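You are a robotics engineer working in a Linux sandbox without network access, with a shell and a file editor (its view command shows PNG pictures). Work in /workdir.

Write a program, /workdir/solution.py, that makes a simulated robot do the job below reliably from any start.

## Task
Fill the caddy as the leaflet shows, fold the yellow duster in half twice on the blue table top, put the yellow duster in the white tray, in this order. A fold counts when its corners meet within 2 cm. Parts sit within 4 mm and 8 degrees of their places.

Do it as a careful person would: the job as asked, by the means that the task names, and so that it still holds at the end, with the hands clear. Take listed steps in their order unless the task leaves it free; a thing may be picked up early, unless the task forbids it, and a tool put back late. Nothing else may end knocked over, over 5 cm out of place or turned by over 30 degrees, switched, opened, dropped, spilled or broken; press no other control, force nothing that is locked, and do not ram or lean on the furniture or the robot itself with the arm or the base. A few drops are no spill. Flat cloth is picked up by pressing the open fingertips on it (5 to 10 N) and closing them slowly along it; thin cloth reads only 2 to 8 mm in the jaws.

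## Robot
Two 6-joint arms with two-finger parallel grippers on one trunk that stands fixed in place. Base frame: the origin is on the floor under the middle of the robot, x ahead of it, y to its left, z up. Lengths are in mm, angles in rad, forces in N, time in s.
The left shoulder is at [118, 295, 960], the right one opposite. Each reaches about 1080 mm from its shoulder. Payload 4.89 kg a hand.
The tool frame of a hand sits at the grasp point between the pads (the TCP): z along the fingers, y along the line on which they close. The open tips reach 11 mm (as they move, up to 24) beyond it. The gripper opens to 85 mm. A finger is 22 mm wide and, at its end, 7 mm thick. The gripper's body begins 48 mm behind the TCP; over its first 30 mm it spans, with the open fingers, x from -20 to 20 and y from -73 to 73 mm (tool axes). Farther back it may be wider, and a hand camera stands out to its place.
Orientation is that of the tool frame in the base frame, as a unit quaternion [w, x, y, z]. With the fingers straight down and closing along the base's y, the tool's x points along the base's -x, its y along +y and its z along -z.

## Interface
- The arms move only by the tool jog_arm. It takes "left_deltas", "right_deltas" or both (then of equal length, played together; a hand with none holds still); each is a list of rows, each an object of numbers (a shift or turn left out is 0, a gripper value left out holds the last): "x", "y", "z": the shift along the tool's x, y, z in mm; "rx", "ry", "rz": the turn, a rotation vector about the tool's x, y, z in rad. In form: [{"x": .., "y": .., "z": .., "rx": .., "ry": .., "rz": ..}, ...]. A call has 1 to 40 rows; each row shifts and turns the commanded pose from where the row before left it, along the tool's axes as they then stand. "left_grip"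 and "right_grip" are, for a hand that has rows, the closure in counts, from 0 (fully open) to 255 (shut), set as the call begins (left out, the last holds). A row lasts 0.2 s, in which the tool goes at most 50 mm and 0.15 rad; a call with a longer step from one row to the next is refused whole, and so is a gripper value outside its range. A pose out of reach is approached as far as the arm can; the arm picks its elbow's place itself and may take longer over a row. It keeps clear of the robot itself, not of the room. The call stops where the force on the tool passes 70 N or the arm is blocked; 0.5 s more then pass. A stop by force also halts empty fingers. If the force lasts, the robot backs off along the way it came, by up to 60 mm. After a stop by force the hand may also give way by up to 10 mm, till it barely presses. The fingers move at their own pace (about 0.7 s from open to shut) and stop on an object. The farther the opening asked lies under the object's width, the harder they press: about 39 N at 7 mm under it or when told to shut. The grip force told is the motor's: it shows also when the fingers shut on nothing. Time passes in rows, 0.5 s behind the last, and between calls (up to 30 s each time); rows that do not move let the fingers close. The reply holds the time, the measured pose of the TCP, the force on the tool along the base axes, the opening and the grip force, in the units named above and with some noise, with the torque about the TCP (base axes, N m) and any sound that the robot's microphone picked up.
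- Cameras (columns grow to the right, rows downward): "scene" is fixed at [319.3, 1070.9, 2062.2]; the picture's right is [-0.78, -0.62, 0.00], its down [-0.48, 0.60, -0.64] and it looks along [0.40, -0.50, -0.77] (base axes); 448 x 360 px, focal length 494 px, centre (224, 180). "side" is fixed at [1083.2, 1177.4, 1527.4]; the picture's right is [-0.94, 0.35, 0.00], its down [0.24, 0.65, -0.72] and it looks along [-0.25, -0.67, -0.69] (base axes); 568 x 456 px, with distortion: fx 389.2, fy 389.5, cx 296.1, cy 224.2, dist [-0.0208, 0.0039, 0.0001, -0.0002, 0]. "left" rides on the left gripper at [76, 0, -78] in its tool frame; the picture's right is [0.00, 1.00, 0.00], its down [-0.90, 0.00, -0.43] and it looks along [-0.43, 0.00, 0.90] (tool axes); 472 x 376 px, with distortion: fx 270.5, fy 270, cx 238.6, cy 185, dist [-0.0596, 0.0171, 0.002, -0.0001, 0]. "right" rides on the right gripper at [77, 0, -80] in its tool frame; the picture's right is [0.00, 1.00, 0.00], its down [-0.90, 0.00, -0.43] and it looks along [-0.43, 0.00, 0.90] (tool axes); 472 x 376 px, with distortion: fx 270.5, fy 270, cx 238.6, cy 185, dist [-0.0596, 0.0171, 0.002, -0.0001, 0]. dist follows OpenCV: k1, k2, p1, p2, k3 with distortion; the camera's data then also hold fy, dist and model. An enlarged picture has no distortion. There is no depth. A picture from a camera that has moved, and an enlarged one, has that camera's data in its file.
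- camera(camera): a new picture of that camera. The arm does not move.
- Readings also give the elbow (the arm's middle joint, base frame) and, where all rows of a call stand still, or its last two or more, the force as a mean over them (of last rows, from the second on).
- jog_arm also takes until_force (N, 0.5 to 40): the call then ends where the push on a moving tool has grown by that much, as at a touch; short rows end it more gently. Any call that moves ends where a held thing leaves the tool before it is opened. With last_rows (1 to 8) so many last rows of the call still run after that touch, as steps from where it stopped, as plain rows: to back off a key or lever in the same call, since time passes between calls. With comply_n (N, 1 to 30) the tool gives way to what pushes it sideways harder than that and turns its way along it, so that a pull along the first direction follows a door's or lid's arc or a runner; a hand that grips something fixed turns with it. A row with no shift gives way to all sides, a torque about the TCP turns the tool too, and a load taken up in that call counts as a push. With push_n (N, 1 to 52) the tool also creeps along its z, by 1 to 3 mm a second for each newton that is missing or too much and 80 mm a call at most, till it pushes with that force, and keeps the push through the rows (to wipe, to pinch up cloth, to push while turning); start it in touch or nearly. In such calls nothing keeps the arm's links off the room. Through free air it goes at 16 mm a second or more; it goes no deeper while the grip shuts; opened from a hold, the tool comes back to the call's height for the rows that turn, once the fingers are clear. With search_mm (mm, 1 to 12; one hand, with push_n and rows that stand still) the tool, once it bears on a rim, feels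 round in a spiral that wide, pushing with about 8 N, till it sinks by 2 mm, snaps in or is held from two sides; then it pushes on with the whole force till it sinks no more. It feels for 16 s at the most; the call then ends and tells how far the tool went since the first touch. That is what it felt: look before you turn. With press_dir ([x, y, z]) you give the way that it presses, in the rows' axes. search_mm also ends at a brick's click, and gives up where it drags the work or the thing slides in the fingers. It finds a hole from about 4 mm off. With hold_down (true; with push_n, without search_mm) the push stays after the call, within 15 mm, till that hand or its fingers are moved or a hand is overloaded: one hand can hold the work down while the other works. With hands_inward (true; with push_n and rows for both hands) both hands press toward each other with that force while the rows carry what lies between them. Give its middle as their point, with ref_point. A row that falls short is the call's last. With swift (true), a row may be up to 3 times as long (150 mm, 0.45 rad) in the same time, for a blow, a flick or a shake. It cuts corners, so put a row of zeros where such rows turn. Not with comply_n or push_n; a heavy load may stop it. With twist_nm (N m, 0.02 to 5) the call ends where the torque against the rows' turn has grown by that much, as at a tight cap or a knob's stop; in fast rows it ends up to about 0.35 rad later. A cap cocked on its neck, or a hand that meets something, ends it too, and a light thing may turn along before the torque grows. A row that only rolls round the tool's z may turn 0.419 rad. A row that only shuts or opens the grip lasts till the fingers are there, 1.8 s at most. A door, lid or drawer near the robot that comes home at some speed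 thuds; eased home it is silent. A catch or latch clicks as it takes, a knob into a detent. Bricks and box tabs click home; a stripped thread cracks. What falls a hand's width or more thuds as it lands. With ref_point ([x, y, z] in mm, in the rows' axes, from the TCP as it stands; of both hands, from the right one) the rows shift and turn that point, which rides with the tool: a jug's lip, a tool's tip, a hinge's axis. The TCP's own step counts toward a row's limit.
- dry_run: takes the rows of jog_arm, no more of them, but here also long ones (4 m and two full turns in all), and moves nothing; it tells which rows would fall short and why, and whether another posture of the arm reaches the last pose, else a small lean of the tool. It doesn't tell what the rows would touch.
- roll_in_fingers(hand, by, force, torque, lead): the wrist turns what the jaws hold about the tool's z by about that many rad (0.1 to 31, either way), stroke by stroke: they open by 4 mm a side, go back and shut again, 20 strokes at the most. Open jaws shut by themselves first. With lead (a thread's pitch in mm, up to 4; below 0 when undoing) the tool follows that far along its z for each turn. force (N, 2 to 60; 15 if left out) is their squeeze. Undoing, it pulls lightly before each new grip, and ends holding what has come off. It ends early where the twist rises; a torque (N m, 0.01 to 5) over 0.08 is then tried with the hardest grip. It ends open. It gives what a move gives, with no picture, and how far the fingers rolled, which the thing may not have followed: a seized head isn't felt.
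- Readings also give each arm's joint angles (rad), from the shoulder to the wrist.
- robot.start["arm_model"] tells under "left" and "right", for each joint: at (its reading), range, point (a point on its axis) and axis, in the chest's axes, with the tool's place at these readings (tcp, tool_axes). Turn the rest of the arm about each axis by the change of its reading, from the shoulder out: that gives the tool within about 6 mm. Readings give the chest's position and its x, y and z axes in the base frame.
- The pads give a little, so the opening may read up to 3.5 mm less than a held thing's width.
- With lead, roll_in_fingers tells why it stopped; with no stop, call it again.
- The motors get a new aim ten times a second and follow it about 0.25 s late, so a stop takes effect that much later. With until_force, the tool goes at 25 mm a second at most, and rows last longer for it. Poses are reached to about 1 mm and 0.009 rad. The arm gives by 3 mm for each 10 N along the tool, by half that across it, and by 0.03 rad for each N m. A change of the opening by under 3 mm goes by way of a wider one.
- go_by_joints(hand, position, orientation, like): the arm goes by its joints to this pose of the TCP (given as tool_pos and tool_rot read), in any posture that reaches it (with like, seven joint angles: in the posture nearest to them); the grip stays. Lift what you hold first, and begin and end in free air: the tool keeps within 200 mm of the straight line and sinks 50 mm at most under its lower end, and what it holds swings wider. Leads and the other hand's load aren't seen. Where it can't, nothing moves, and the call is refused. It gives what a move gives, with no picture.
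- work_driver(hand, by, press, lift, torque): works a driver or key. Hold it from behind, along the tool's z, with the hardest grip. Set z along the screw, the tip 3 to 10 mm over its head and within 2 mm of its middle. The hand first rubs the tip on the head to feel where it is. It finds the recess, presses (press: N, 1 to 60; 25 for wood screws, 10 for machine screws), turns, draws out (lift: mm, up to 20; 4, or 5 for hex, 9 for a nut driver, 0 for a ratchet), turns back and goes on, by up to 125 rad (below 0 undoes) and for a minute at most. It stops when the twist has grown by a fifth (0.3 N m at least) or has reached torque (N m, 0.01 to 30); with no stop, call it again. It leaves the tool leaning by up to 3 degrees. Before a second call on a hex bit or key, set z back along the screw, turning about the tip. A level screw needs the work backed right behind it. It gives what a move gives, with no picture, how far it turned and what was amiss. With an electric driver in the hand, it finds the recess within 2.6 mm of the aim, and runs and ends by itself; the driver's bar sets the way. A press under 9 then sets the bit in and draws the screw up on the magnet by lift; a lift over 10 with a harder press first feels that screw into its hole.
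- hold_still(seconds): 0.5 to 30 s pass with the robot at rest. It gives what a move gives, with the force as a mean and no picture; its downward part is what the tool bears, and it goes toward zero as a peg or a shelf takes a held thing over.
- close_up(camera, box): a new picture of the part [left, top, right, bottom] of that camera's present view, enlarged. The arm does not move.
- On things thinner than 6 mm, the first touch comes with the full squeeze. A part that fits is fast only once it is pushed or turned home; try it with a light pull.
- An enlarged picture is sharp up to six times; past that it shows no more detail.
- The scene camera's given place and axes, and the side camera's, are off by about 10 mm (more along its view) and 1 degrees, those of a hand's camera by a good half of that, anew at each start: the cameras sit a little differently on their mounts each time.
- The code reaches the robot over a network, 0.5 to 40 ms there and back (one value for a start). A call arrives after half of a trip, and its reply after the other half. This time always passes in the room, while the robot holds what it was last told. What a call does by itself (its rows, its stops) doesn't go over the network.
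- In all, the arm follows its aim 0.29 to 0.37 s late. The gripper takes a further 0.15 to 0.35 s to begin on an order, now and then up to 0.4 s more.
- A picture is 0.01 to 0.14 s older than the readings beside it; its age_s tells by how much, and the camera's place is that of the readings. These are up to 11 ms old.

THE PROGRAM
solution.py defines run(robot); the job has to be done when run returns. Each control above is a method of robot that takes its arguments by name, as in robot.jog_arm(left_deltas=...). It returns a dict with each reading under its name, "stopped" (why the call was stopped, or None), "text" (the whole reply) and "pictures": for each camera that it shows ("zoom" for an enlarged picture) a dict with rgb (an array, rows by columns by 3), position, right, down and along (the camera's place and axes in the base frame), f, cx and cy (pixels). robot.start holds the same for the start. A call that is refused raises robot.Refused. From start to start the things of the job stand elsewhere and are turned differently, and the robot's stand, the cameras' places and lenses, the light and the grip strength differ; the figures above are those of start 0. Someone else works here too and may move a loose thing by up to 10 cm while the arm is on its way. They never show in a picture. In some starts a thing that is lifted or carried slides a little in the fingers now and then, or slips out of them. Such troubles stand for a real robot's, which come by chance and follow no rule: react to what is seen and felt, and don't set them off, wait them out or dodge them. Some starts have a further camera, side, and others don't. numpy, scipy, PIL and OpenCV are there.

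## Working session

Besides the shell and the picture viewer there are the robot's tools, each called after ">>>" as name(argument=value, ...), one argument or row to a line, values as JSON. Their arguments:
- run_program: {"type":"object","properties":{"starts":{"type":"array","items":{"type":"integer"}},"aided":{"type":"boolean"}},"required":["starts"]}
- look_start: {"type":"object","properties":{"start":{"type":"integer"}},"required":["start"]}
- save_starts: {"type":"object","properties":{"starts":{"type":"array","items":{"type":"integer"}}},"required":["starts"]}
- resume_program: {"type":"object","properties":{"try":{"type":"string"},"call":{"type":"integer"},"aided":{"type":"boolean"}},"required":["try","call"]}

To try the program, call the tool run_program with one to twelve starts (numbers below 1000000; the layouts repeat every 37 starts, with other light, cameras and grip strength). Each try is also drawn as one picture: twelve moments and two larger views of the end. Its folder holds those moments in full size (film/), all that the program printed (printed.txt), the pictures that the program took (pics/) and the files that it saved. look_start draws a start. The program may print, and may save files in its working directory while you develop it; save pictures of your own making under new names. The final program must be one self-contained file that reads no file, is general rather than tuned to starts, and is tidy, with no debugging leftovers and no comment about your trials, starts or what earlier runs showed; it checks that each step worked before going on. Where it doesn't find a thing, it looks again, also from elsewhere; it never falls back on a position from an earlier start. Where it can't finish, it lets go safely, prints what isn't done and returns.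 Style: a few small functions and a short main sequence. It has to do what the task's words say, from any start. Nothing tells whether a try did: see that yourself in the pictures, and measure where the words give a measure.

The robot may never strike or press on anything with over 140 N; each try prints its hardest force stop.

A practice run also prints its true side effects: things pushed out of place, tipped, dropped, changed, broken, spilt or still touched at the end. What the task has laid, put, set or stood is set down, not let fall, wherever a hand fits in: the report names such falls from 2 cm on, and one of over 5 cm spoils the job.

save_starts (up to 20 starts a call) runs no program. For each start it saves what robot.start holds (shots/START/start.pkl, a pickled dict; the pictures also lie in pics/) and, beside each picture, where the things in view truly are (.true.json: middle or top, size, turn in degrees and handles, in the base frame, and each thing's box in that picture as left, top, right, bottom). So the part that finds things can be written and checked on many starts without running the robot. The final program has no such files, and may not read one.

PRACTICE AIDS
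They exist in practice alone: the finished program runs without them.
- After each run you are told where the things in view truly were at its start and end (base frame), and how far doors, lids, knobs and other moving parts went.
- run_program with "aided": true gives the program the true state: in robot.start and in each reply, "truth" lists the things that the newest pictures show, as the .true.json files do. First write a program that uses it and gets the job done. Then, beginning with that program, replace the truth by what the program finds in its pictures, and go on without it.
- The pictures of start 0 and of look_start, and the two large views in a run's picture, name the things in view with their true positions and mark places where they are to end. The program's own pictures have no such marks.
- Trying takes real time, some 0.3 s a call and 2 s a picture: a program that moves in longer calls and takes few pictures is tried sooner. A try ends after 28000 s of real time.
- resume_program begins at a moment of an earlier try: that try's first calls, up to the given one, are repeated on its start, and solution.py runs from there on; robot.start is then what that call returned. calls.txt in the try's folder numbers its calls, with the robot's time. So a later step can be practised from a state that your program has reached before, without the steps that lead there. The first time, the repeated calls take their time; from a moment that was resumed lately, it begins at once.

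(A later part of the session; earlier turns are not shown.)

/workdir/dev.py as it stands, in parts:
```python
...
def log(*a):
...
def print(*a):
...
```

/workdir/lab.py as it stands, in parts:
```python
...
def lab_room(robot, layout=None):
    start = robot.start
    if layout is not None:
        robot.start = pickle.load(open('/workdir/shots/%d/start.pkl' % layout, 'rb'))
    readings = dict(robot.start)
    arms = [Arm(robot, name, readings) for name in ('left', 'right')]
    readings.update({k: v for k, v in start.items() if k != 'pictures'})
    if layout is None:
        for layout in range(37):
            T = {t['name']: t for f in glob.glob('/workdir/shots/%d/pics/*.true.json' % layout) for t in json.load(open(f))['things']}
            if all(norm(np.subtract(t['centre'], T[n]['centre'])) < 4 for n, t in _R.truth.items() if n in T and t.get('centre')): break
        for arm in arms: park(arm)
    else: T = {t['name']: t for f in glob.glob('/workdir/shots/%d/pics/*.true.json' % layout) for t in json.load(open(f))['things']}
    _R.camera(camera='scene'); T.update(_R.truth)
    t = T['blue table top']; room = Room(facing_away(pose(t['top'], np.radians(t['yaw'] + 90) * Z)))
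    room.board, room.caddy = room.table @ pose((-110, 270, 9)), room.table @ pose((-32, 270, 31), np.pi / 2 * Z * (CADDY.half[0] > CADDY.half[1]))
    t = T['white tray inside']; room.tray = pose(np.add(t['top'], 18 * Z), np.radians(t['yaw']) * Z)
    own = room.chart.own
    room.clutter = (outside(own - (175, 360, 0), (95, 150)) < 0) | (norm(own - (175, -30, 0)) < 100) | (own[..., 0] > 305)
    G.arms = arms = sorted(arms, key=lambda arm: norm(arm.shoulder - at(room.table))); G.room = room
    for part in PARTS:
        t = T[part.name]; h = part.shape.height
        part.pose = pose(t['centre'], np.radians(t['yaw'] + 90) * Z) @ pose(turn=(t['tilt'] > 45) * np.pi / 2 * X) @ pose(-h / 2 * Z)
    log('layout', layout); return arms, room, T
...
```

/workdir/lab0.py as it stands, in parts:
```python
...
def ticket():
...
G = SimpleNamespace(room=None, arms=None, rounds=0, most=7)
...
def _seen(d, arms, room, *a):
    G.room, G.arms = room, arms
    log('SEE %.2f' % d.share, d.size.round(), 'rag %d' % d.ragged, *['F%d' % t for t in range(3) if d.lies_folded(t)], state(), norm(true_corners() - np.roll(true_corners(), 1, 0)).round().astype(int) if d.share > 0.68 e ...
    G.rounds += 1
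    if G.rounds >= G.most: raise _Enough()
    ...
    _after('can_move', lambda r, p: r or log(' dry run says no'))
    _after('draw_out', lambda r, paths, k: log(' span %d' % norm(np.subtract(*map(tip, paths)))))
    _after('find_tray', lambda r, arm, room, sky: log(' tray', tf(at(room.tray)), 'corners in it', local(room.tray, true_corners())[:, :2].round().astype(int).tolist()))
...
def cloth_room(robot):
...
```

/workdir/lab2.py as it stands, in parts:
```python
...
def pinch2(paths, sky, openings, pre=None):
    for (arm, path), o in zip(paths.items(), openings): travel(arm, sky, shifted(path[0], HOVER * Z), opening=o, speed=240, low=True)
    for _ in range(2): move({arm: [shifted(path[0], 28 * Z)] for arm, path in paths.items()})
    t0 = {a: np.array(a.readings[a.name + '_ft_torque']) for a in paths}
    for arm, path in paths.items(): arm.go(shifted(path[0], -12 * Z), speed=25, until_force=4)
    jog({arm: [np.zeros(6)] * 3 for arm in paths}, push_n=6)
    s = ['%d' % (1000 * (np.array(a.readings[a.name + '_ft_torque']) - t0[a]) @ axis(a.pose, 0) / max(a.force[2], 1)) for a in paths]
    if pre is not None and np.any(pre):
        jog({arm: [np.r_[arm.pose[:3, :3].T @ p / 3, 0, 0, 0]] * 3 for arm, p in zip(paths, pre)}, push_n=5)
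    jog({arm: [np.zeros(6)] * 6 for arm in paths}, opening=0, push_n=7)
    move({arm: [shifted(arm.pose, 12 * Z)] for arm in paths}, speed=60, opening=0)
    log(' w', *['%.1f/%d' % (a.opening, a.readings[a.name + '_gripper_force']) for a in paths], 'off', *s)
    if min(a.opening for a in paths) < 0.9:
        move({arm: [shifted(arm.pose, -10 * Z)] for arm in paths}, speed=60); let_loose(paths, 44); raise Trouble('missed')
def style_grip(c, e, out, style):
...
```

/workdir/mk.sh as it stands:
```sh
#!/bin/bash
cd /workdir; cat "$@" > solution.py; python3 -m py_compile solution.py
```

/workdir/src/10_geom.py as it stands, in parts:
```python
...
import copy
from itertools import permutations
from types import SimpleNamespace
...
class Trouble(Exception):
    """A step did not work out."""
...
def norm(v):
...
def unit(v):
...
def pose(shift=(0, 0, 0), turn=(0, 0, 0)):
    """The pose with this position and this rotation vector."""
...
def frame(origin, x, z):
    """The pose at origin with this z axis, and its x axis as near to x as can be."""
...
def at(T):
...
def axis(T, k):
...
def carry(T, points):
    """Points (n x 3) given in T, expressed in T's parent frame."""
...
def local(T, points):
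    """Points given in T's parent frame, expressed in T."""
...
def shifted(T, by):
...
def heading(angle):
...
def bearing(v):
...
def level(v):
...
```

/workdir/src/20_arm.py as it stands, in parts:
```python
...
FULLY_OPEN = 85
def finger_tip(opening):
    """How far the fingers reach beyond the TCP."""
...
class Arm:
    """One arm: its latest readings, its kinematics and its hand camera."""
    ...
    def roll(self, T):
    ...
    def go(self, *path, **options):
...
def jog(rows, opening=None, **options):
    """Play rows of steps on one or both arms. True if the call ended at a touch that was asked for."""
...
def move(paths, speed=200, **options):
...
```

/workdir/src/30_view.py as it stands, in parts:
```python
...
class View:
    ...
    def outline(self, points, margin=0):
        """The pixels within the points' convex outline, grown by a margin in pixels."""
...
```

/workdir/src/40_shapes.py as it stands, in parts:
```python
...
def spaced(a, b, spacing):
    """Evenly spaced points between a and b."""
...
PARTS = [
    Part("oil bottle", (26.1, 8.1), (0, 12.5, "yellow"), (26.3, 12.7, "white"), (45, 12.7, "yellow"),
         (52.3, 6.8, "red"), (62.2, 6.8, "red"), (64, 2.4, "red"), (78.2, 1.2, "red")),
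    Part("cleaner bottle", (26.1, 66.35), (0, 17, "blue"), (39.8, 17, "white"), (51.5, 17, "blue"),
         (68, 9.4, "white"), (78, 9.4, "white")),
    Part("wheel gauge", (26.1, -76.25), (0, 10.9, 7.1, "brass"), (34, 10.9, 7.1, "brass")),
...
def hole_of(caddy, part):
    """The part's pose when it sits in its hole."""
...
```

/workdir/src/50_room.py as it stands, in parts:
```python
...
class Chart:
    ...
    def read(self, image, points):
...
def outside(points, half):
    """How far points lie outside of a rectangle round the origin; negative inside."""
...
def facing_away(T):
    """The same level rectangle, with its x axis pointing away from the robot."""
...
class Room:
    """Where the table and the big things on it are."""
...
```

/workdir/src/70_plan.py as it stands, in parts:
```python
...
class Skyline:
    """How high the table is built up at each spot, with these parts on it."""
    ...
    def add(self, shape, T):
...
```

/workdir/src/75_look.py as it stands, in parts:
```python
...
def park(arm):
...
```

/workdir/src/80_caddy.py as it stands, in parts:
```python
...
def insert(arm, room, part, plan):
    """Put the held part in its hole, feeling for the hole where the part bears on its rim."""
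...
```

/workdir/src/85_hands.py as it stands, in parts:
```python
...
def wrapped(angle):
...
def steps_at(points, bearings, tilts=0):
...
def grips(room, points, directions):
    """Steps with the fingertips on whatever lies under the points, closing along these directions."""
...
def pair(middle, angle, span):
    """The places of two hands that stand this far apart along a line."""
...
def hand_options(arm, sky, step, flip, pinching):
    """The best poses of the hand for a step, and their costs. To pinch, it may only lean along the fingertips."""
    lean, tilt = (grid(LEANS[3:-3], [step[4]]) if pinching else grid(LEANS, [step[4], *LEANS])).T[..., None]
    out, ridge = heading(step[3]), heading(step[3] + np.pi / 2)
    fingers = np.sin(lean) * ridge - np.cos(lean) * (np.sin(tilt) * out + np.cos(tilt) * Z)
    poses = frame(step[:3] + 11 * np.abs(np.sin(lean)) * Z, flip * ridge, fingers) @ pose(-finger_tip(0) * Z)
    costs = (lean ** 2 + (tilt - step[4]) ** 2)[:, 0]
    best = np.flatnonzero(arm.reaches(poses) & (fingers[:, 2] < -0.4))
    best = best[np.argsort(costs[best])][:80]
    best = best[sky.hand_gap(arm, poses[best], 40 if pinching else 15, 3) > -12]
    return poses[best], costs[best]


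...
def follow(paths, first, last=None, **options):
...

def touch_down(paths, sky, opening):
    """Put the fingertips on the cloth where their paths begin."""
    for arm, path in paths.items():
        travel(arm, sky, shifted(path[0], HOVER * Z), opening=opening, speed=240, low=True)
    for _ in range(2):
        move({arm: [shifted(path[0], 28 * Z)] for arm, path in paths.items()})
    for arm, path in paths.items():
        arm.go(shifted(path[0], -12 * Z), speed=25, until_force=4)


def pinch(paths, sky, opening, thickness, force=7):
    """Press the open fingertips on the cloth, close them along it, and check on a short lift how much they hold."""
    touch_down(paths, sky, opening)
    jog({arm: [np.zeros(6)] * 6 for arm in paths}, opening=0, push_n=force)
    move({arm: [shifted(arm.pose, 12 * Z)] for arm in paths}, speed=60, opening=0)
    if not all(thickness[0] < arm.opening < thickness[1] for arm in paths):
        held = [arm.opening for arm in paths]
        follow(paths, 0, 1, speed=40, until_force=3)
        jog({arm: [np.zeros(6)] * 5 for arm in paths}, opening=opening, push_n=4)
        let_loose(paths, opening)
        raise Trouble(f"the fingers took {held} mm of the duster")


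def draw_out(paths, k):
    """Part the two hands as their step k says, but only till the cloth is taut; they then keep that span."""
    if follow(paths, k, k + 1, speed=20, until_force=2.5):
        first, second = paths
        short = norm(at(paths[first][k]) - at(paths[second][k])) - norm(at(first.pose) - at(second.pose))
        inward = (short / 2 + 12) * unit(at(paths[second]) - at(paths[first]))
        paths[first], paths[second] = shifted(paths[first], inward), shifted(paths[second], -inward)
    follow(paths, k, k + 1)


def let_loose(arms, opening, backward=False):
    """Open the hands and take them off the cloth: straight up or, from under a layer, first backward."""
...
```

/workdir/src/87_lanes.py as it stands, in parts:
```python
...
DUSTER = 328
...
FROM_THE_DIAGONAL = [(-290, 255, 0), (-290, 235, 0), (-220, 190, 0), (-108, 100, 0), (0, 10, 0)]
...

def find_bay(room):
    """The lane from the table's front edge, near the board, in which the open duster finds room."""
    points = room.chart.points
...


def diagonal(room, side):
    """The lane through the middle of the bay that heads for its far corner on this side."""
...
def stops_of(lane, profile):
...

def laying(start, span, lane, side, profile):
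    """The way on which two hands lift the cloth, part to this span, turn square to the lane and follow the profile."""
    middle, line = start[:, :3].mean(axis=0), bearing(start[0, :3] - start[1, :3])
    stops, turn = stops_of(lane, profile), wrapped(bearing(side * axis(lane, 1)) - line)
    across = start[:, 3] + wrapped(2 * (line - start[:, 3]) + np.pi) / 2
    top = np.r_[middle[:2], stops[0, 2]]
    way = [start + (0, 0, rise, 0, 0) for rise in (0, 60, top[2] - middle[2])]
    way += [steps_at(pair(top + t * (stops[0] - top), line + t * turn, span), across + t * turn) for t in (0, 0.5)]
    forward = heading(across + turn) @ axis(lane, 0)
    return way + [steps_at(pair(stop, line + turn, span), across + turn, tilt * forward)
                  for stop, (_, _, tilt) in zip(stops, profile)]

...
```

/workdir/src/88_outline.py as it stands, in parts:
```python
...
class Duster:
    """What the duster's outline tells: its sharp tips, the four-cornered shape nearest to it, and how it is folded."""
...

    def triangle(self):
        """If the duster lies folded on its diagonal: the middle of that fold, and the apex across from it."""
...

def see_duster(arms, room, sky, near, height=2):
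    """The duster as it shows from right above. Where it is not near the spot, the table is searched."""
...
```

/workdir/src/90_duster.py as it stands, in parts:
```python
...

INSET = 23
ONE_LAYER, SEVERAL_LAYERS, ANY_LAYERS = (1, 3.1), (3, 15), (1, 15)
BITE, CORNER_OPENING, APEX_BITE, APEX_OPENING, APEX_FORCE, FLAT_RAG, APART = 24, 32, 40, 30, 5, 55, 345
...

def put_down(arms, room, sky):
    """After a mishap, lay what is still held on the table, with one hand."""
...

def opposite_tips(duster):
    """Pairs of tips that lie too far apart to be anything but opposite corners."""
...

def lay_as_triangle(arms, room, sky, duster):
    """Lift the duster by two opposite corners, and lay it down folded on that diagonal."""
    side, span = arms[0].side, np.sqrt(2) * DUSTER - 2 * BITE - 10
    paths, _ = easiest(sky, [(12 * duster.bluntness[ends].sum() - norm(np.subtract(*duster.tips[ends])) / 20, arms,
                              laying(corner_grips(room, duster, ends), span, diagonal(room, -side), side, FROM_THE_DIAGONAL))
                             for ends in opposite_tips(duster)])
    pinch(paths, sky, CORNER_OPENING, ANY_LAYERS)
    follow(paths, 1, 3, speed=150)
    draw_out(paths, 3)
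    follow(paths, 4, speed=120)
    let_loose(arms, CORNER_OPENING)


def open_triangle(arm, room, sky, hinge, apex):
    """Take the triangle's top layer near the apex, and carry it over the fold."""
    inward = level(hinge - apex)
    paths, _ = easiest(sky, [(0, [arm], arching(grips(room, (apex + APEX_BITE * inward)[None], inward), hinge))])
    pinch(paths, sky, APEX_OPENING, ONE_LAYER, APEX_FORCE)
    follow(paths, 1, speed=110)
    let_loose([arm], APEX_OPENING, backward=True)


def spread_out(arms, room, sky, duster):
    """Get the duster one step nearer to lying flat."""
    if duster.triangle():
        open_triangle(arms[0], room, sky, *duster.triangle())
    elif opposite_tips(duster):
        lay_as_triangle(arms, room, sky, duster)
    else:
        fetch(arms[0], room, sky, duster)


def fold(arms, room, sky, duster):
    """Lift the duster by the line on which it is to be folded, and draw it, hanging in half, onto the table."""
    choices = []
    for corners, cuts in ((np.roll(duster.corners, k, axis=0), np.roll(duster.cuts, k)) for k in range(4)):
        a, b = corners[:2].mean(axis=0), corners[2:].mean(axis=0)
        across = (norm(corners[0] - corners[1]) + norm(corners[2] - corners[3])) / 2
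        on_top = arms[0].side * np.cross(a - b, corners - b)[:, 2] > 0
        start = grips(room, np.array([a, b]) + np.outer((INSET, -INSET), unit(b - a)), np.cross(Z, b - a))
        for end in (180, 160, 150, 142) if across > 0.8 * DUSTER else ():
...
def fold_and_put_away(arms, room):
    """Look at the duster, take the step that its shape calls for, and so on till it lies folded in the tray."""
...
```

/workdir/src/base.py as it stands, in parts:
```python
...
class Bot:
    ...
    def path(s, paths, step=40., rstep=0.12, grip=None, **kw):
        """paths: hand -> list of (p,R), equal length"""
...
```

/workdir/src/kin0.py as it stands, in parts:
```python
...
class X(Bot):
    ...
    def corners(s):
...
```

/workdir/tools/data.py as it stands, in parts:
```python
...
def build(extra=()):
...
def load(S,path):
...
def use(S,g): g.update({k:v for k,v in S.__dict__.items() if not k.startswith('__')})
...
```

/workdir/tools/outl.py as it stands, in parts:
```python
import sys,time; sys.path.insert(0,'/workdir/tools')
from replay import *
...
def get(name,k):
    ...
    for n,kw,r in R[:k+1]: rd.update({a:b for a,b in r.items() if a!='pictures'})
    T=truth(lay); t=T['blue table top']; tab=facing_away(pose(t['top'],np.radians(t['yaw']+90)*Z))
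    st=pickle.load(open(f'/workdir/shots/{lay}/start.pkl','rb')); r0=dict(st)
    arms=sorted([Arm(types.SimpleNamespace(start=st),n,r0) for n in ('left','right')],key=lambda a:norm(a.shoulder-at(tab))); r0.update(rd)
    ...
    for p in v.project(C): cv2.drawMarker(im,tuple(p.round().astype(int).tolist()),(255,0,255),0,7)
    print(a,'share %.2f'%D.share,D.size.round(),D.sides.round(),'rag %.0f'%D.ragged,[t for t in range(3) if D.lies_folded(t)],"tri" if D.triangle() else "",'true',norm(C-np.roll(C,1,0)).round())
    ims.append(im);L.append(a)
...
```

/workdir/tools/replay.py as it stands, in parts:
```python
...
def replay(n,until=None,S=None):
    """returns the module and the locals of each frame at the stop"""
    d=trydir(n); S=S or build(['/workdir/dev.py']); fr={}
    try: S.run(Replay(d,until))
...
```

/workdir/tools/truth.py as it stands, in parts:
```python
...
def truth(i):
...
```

View /workdir/view/a.png

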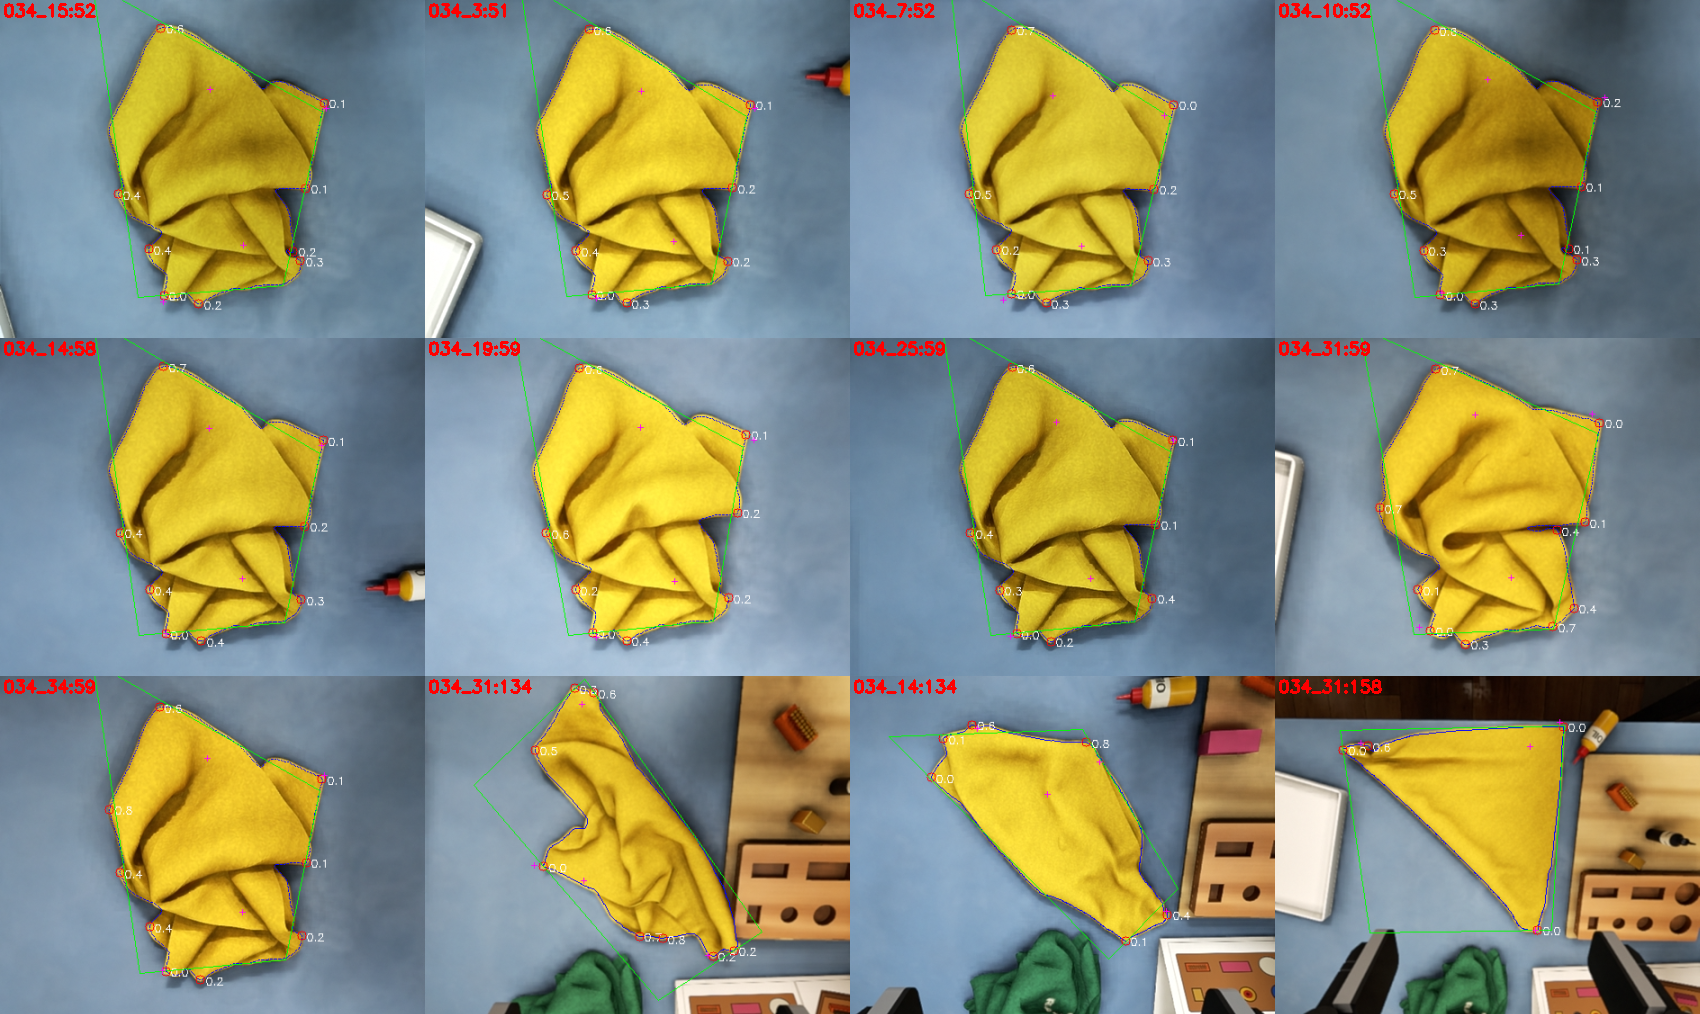

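```bash
cd /workdir; mkdir -p old/v034 && cp src/8[5-8]*.py src/90*.py lab2.py exp.py old/v034/ && cat > /tmp/e.py <<'EOF'
import sys; sys.path.insert(0,'/workdir/tools')
from ed import *
import re
def between_(f,a,b,new):
    s=open(f).read(); i=s.index(a); j=s.index(b,i) if b else len(s); open(f,'w').write(s[:i]+new+s[j:])
def sub_(f,a,b):
    s=open(f).read(); assert a in s,a; open(f,'w').write(s.replace(a,b,1))
H='/workdir/src/85_hands.py'; L='/workdir/src/87_lanes.py'; O='/workdir/src/88_outline.py'; D='/workdir/src/90_duster.py'
sub_(H,'''    poses = frame(step[:3] + 11 * np.abs(np.sin(lean)) * Z, flip * ridge, fingers) @ pose(-finger_tip(0) * Z)
''','''    rise = 11 * np.abs(np.sin(lean)) + np.maximum(sky.base + 3 + 16 * np.abs(np.sin(tilt)) - step[2], 0) * (not pinching)
    poses = frame(step[:3] + rise * Z, flip * ridge, fingers) @ pose(-finger_tip(0) * Z)
''')
between_(H,'def pinch(','def draw_out(','''def pinch(paths, sky, opening, thickness):
    """Press the open fingertips on the cloth, push it to under the next step, close them along it, and check on a
    short lift how much they hold."""
    touch_down(paths, sky, opening)
    slack = {arm: (at(path[1]) - at(path[0])) * (1, 1, 0) for arm, path in paths.items()}
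    if max(map(norm, slack.values())) > 8:
        jog({arm: [np.zeros(6)] * 3 + [np.r_[by @ arm.pose[:3, :3] / 3, 0, 0, 0]] * 3 for arm, by in slack.items()}, push_n=5)
    jog({arm: [np.zeros(6)] * 6 for arm in paths}, opening=0, push_n=7)
    move({arm: [shifted(arm.pose, 12 * Z)] for arm in paths}, speed=60, opening=0)
    held = [arm.opening for arm in paths]
    if not all(thickness[0] < width < thickness[1] for width in held):
        move({arm: [shifted(arm.pose, -6 * Z)] for arm in paths}, speed=60)
        let_loose(paths, opening)
        raise Trouble(f"the fingers took {held} mm of the duster")


''')
between_(L,'def laying(',None,'''def laying(start, span, lane, side, profile):
    """The way on which two hands lift the cloth, part to this span, turn square to the lane and follow the profile."""
    middle, line = start[:, :3].mean(axis=0), bearing(start[0, :3] - start[1, :3])
    stops, turn = stops_of(lane, profile), wrapped(bearing(side * axis(lane, 1)) - line)
    top, closing = np.r_[middle[:2], stops[0, 2]], start[:, 3]
    way = [start + (0, 0, rise, 0, 0) for rise in (0, 60, top[2] - middle[2])]
    way += [steps_at(pair(top + t * (stops[0] - top), line + t * turn, span), closing + t * turn) for t in (0, 0.5)]
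    forward = heading(closing + turn) @ axis(lane, 0)
    return np.array(way + [steps_at(pair(stop, line + turn, span), closing + turn, tilt * forward)
                           for stop, (_, _, tilt) in zip(stops, profile)])
''')
sub_(L,'def find_bay(','''def as_a_sheet(end):
    """The profile that draws the open duster over the table's edge, and then strokes its held edge forward."""
    return [(-55, DUSTER + 5, 0), (-55, 50, 0), (10, 38, 0), (end / 2, 25, 0), (end, 8, 0), (end + 20, 11, 0), (end + 40, 36, 0)]


def find_bay(''')
between_(O,'    def triangle(','def see_duster(','''    def legs(self):
        """If the duster lies folded on its diagonal: each end of that fold, with the corner to which its outer edge runs."""
        hull = self.outline[cv2.convexHull(np.float32(self.outline[:, :2]), returnPoints=False)[:, 0]]
        ends = max(permutations(hull, 2), key=lambda ends: norm(ends[0] - ends[1]))
        legs = []
        for end, other in permutations(ends) if norm(ends[0] - ends[1]) > 390 and 0.42 < self.share < 0.62 else ():
            rays = self.outline - end
            edge = unit(min(rays[np.abs(norm(rays) - DUSTER) < 40], key=lambda ray: unit(ray) @ (other - end)))
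            length = (rays @ edge)[norm(np.cross(rays, edge)) < 5].max()
            if edge @ unit(other - end) < 0.87:
                legs.append((end, end + length * edge))
        return legs

    def lies_folded(self, times):
        """Whether the outline is that of the duster folded in half so many times, with its corners together."""
        wanted = DUSTER / np.array(((1, 1), (2, 1), (2, 2))[times])
        return self.ragged < 14 and np.all(self.size < wanted * 1.04 + 5) and np.all(np.sort(self.sides)[::2] > wanted - 12)


''')
between_(D,'INSET = 23','def put_down(','''INSET, CORNER_OPENING = 23, 42
ANY_LAYERS, SEVERAL_LAYERS = (0.9, 15), (3, 15)
SHEET_ENDS = (325, 245, 230, 215, 200, 185, 170, 155, 140)


def corner_grips(room, duster, tips):
    """Steps that pinch a ridge across each of these tips."""
    return grips(room, duster.tips[tips] - 12 * duster.outward[tips], duster.outward[tips])


''')
between_(D,'def opposite_tips(','def fold(','''def lay_as_triangle(arms, room, sky, duster):
    """Lift the duster by two crisp tips far apart, draw it out between them, and lay it down folded on that line."""
    side, choices = arms[0].side, []
    for ends in map(list, permutations(range(len(duster.tips)), 2)):
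        apart = norm(np.subtract(*duster.tips[ends]))
        if apart > 150:
            way = laying(corner_grips(room, duster, ends), 405, diagonal(room, -side), side, FROM_THE_DIAGONAL)
            choices.append((20 * duster.bluntness[ends].sum() - apart / 8, arms, way))
    paths, _ = easiest(sky, choices)
    pinch(paths, sky, CORNER_OPENING, ANY_LAYERS)
    follow(paths, 1, 3, speed=170)
    draw_out(paths, 3)
    follow(paths, 4, speed=130)
    let_loose(arms, CORNER_OPENING)


def leg_holds(room, duster):
    """Holds on a triangle: one hand pleats the very edge of the layer that stands out, the other takes the fold's end."""
    for end, apex in duster.legs():
        along = unit(end - apex)
        inward = unit(np.cross(along, np.cross(duster.middle - end, along)))
        start = grips(room, np.array([apex + 29 * along, end + 16 * unit(duster.middle - end)]), np.array([along, end - duster.middle]))
        yield 0, start, np.outer((21, 0), along), DUSTER - 68


def edge_holds(room, duster):
    """Holds on an open duster: each hand takes up one of its edges near a corner."""
    for k in range(4):
        ends, along = duster.corners[[k - 1, k]], unit(duster.corners[k] - duster.corners[k - 1])
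        inward = unit(np.cross(along, np.cross(duster.middle - ends[0], along)))
        start = grips(room, ends + np.outer((INSET, -INSET), along) + 13 * inward, inward)
        yield abs(duster.sides[k - 1] - DUSTER) / 2 + duster.cuts[[k - 1, k]].sum() / 4, start, np.zeros((2, 3)), DUSTER - 2 * INSET


def slide(arm, room, sky, first, last):
    """Press on the duster in the bay, and slide it in from one x to another."""
    way = [grips(room, carry(room.bay, [(x, 0, 0)]), axis(room.bay, 1)) for x in (first, last)]
    paths, _ = easiest(sky, [(0, [arm], way)])
    touch_down(paths, sky, FULLY_OPEN)
    arm.go(shifted(paths[arm][1], at(arm.pose) - at(paths[arm][0])), speed=60, push_n=5)
    let_loose([arm], FULLY_OPEN)


def lay_as_sheet(arms, room, sky, holds):
    """Lift the duster by two neighbouring corners, and draw it over the table's edge into the bay."""
    choices = []
    for cost, start, slack, span in holds:
        for order, end in product(([0, 1], [1, 0]), SHEET_ENDS):
            way = laying(start[order], span, room.bay, arms[0].side, as_a_sheet(end))
            way[1:3, :, :3] += slack[order]
            choices.append((cost - min(end, 260) / 10, arms, trick(way, arms[0].side) if slack.any() else way))
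    paths, way = easiest(sky, choices)
    pinch(paths, sky, CORNER_OPENING, ANY_LAYERS)
    follow(paths, 1, 3, speed=170)
    draw_out(paths, 3)
    follow(paths, 4, -2, speed=130)
    jog({arm: [np.zeros(6)] for arm in arms}, opening=18)
    follow(paths, -2, speed=70)
    move({arm: [shifted(arm.pose, 60 * Z + 30 * level(arm.shoulder - at(arm.pose)))] for arm in arms}, speed=150)
    end = local(room.bay, way[-3, 0, :3])[0]
    if end < SHEET_ENDS[0] - 1:
        park(arms[1])
        slide(arms[0], room, sky, end - BEHIND, SHEET_ENDS[0] - BEHIND)


def spread_out(arms, room, sky, duster):
    """Get the duster one step nearer to lying flat."""
    if duster.legs():
        lay_as_sheet(arms, room, sky, leg_holds(room, duster))
    elif duster.share > 0.55:
        lay_as_sheet(arms, room, sky, edge_holds(room, duster))
    else:
        lay_as_triangle(arms, room, sky, duster)


''')
sub_('/workdir/src/10_geom.py','import permutations','import permutations, product')
EOF
python3 /tmp/e.py; sed -i 's/"tri" if D.triangle() else ""/[round(norm(a-b)) for a,b in D.legs()]/' tools/outl.py
sed -i 's/^    print(a,.share/    for e,p in D.legs(): cv2.line(im,*[tuple(q.round().astype(int).tolist()) for q in v.project(np.array([e,p]))],(255,255,255))\n&/' tools/outl.py
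cat > exp.py <<'EOF'

_MOST = 4
TRICK, BEHIND = ['none'], 25
def trick(way, side):
    kind = TRICK[0]; way = way.copy()
    if 'roll' in kind:
        way[5:, 1, 3] -= side * float(kind[-3:]); way[4, 1, 3] -= side * float(kind[-3:]) / 2
        way[4:, 1, :3] += 10 * unit(way[4:, 0, :3] - way[4:, 1, :3])
    if 'tilt' in kind:
        s = way[5].copy(); m = s[:, :3].mean(axis=0); half = norm(s[0, :3] - m)
        def tilted(a): return np.c_[m + (s[:, :3] - m) * np.cos(a) + np.outer((1, -1), Z) * half * np.sin(a), s[:, 3:]]
        way = np.r_[way[:6], [tilted(0.4), tilted(0.8), tilted(0.4), tilted(0)], way[6:]]
    return way
def _run(robot):
    global BEHIND
    k = ticket(); G.most = 6; TRICK[0] = ('roll1.6', 'tilt', 'roll2.4', 'tilt roll1.6')[k % 4]; BEHIND = (25, 90)[k // 4 % 2]; log('variant', k, TRICK, BEHIND)
    arms, room = cloth_room(robot)
    fold_and_put_away(arms, room)
EOF
cat > tools/plan_test.py <<'EOF'
import sys,time; sys.path.insert(0,'/workdir/tools')
from data import *
from truth import truth
S=build(['/workdir/dev.py','/workdir/lab0.py','/workdir/exp.py']); use(S,globals())
import builtins; print=builtins.print
for name in ('pinch','follow','let_loose','draw_out','park','touch_down','jog','move'): setattr(S,name,lambda *a,**k:None)
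S.Arm.go=lambda *a,**k:None; S.can_move=lambda p:True
last={}
e0=S.easiest
def easiest(sky,ch):
    t=time.time(); p,w=e0(sky,ch); last['w']=w; last['p']=p
    last['txt']=last.get('txt','')+' | %s %s>%s %s'%(''.join(a.name[0] for a in p),tf(w[0]),tf(w[-1]),[int(np.degrees(np.arccos(-q[:,2,2].clip(-1,1))).max()) for q in p.values()])
    return p,w
S.easiest=easiest
def poly(P):
    P=carry(room.table,np.c_[np.array(P,float)[:,:2],np.full(len(P),2)])
    if cv2.contourArea(np.float32(P[:,:2]),True)<0: P=P[::-1]
    return Duster(ndimage.gaussian_filter1d(np.concatenate([spaced(a,b,1.1) for a,b in zip(P,np.roll(P,-1,0))]),1,axis=0,mode='wrap'))
H=[(-221,31),(-160,26),(-140,10),(-100,20),(-78,22),(-70,10),(-66,-70),(-85,-80),(-62,-100),(-115,-100),(-180,-135),(-200,-133),(-265,-100),(-268,-85),(-260,-65),(-225,-15),(-236,-10)]
for lay in map(int,sys.argv[2:]) if sys.argv[2:] else range(37):
    st=pickle.load(open(f'shots/{lay}/start.pkl','rb')); T=truth(lay)
    if 'white tray inside' not in T: print(lay,'no tray'); continue
    rd=dict(st); arms=[Arm(types.SimpleNamespace(start=st),n,rd) for n in ('left','right')]
    t=T['blue table top']; room=Room(facing_away(pose(t['top'],np.radians(t['yaw']+90)*Z)))
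    room.board,room.caddy=room.table@pose((-110,270,9)),room.table@pose((-32,270,31))
    t=T['white tray inside']; room.tray=pose(np.add(t['top'],18*Z),np.radians(t['yaw'])*Z); own=room.chart.own
    room.clutter=(outside(own-(175,360,0),(95,150))<0)|(norm(own-(175,-30,0))<100)|(own[...,0]>305)
    arms=sorted(arms,key=lambda a:norm(a.shoulder-at(room.table)))
    tf=lambda p:str(local(room.table,np.asarray(p)[...,:3])[...,:2].round().astype(int).tolist()).replace(' ','').replace('],[',' ').replace('[[','').replace(']]','')
    for p in PARTS: p.pose=hole_of(room.caddy,p)
    room.bay=find_bay(room); sky=Skyline(room,PARTS); y=local(room.table,at(room.bay))[1]; t0=time.time(); last['txt']=''
    def tr(f,*a):
        try: f(*a); return True
        except Trouble as e: last['txt']+=' | FAIL '+f.__name__
    s=arms[0].side; inl=lambda L,P:local(room.table,carry(L,np.c_[np.array(P,float),np.zeros(len(P))]))
    sq=poly([(-285,y-164),(43,y-164),(43,y+164),(-285,y+164)]); W=sys.argv[1]
    if 'T' in W: tr(spread_out,arms,room,sky,poly(H))
    if '1' in W:
        for S.TRICK[0] in ('roll2.4','tilt roll1.6'): tr(spread_out,arms,room,sky,poly(inl(diagonal(room,-s),[(8,220),(8,-220),(-225,0)])))
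    if '2' in W:
        for h in edge_holds(room,sq): tr(lay_as_sheet,arms,room,sky,[h])
    if 'F' in W: tr(fold,arms,room,sky,sq); x=local(room.table,last['w'][-1][0,:3])[0]; tr(fold,arms,room,sky,poly([(x+12,y-164),(x+12,y+164),(x-152,y+164),(x-152,y-164)]))
    print(lay,arms[0].name[0],'y%d'%y,'%.0fs'%(time.time()-t0),last['txt'].replace('FAIL lay_as_sheet','-'))
EOF
OFFLINE=1 python3 tools/plan_test.py T1 15 3 20 22 17 6 1; OFFLINE=1 python3 tools/plan_test.py 2 15 3 20 22 17 6 1;  python3 tools/outl.py 034_15:76 034_3:75 034_7:76 034_10:76 034_14:82 034_19:83 034_25:83 034_31:158
```

```text
15 l y-32 5s  | lr -214,20 -74,-95>24,111 -262,-175 [0, 26] | lr -277,98 -261,-178>60,98 60,-152 [0, 29] | lr -277,98 -261,-178>60,98 60,-152 [0, 26]
3 l y-24 5s  | lr -214,20 -74,-95>24,119 -262,-167 [0, 16] | lr -277,106 -261,-170>60,106 60,-144 [0, 16] | lr -277,106 -261,-170>60,106 60,-144 [0, 16]
20 l y-24 5s  | lr -214,20 -74,-95>24,119 -262,-167 [0, 36] | lr -277,106 -261,-170>-20,106 -20,-144 [0, 22] | l -85,-24>-5,-24 [0] | lr -277,106 -261,-170>-20,106 -20,-144 [0, 23] | l -85,-24>-5,-24 [0]
22 l y-32 4s  | lr -214,20 -74,-95>24,111 -262,-175 [10, 41] | lr -277,98 -261,-178>-20,98 -20,-152 [0, 26] | l -85,-32>-5,-32 [10] | lr -277,98 -261,-178>-20,98 -20,-152 [0, 26] | l -85,-32>-5,-32 [10]
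17 r y-31 4s  | rl -74,-95 -214,20>24,-175 -262,111 [10, 16] | rl 27,-174 -249,-190>-80,-162 -80,88 [10, 41] | r -145,-32>-5,-32 [0] | rl 27,-174 -249,-190>-80,-162 -80,88 [10, 45] | r -145,-32>-5,-32 [0]
6 r y-31 4s  | rl -74,-95 -214,20>24,-175 -262,111 [0, 29] | rl -277,-162 -261,114>-125,-162 -125,88 [0, 44] | r -190,-32>-5,-32 [0] | rl -277,-162 -261,114>-125,-162 -125,88 [0, 42] | r -190,-32>-5,-32 [0]
1 r y-31 4s  | rl -74,-95 -214,20>24,-175 -262,111 [10, 16] | rl 27,-174 -249,-190>-80,-162 -80,88 [10, 41] | r -145,-32>-5,-32 [0] | rl 27,-174 -249,-190>-80,-162 -80,88 [10, 45] | r -145,-32>-5,-32 [0]
15 l y-32 6s  | lr -272,109 -272,-173>60,109 60,-173 [0, 26] | lr -262,-183 20,-183>60,109 60,-173 [14, 31] | - | lr 20,119 -262,119>60,109 60,-173 [14, 30]
3 l y-24 6s  | lr -272,117 -272,-165>60,117 60,-165 [0, 14] | lr -262,-175 20,-175>60,117 60,-165 [7, 26] | lr 30,117 30,-165>60,117 60,-165 [10, 23] | lr 20,127 -262,127>60,117 60,-165 [14, 16]
20 l y-24 6s  | lr -272,117 -272,-165>-20,117 -20,-165 [0, 21] | l -85,-24>-5,-24 [0] | lr 20,-175 -262,-175>-20,117 -20,-165 [26, 21] | l -85,-24>-5,-24 [0] | - | -
22 l y-32 5s  | lr -272,109 -272,-173>-20,109 -20,-173 [0, 23] | l -85,-32>-5,-32 [10] | lr 20,-183 -262,-183>-20,109 -20,-173 [46, 37] | l -85,-32>-5,-32 [10] | - | lr 20,119 -262,119>-20,109 -20,-173 [26, 37] | l -85,-32>-5,-32 [10]
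17 r y-31 4s  | rl 20,-183 -262,-183>-80,-173 -80,109 [14, 45] | r -145,-32>-5,-32 [0] | - | rl 20,119 -262,119>-80,-173 -80,109 [0, 45] | r -145,-32>-5,-32 [0] | rl -272,-173 -272,109>-80,-173 -80,109 [0, 45] | r -145,-32>-5,-32 [0]
6 r y-31 3s  | rl 20,-183 -262,-183>-125,-173 -125,109 [10, 45] | r -190,-32>-5,-32 [0] | - | rl 20,119 -262,119>-125,-173 -125,109 [0, 45] | r -190,-32>-5,-32 [0] | -
1 r y-31 4s  | rl 20,-183 -262,-183>-80,-173 -80,109 [14, 45] | r -145,-32>-5,-32 [0] | - | rl 20,119 -262,119>-80,-173 -80,109 [0, 45] | r -145,-32>-5,-32 [0] | rl -272,-173 -272,109>-80,-173 -80,109 [0, 45] | r -145,-32>-5,-32 [0]
034_15:76 share 0.49 [239. 440.] [440. 239. 440. 239.] rag 157 [] [317, 300] true [319. 309. 323. 297.]
034_3:75 share 0.51 [233. 442.] [442. 233. 442. 233.] rag 152 [] [318, 300] true [304. 302. 294. 295.]
034_7:76 share 0.53 [330. 335.] [330. 335. 330. 335.] rag 230 [] [330, 304] true [317. 319. 324. 283.]
034_10:76 share 0.50 [240. 435.] [435. 240. 435. 240.] rag 154 [] [318, 306] true [320. 314. 310. 297.]
034_14:82 share 0.53 [239. 448.] [448. 239. 448. 239.] rag 159 [] [322, 319] true [309. 303. 301. 288.]
034_19:83 share 0.51 [236. 443.] [443. 236. 443. 236.] rag 160 [] [312, 313] true [310. 296. 303. 278.]
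034_25:83 share 0.49 [314. 321.] [314. 321. 314. 321.] rag 219 [] [312, 294] true [315. 315. 321. 291.]
034_31:158 share 0.53 [324. 327.] [327. 324. 327. 324.] rag 214 [] [324, 326] true [296. 249. 291. 328.]
```

View /workdir/view/a.png

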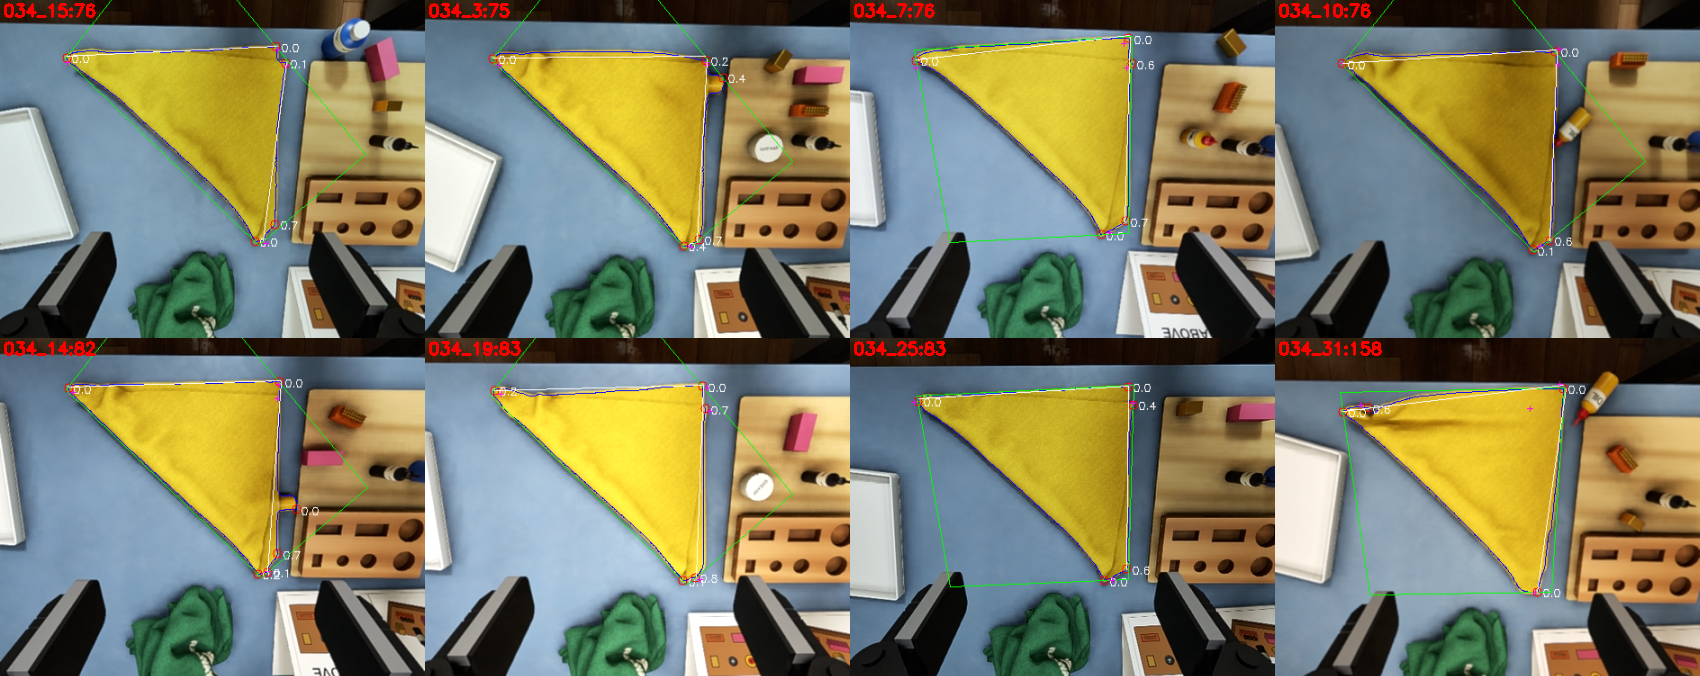

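```bash
cd /workdir; python3 - <<'EOF'
f='/workdir/src/90_duster.py'; s=open(f).read()
s=s.replace("choices.append((cost - min(end, 260) / 10, arms,","choices.append((cost + 5 * abs(way[-1, 0, 3] - way[0, 0, 3]) - min(end, 260) / 10, arms,")
open(f,'w').write(s)
f='/workdir/lab0.py'; s=open(f).read()
s=s.replace("*['F%d' % t","'TRI' * bool(d.legs()), *['F%d' % t")
s=s.replace("if d.share > 0.68 else ''","if d.share > 0.58 else ''")
open(f,'w').write(s)
EOF
OFFLINE=1 python3 tools/plan_test.py 1 17 1; ./mk.sh src/[0-9]*.py dev.py lab0.py exp.py; rm -rf /tmp/queue; mkdir /tmp/queue
```

```text
17 r y-31 4s  | rl -277,-162 -261,114>-80,-162 -80,88 [0, 45] | r -145,-32>-5,-32 [0] | rl -277,-162 -261,114>-80,-162 -80,88 [0, 41] | r -145,-32>-5,-32 [0]
1 r y-31 4s  | rl -277,-162 -261,114>-80,-162 -80,88 [0, 45] | r -145,-32>-5,-32 [0] | rl -277,-162 -261,114>-80,-162 -80,88 [0, 41] | r -145,-32>-5,-32 [0]
```

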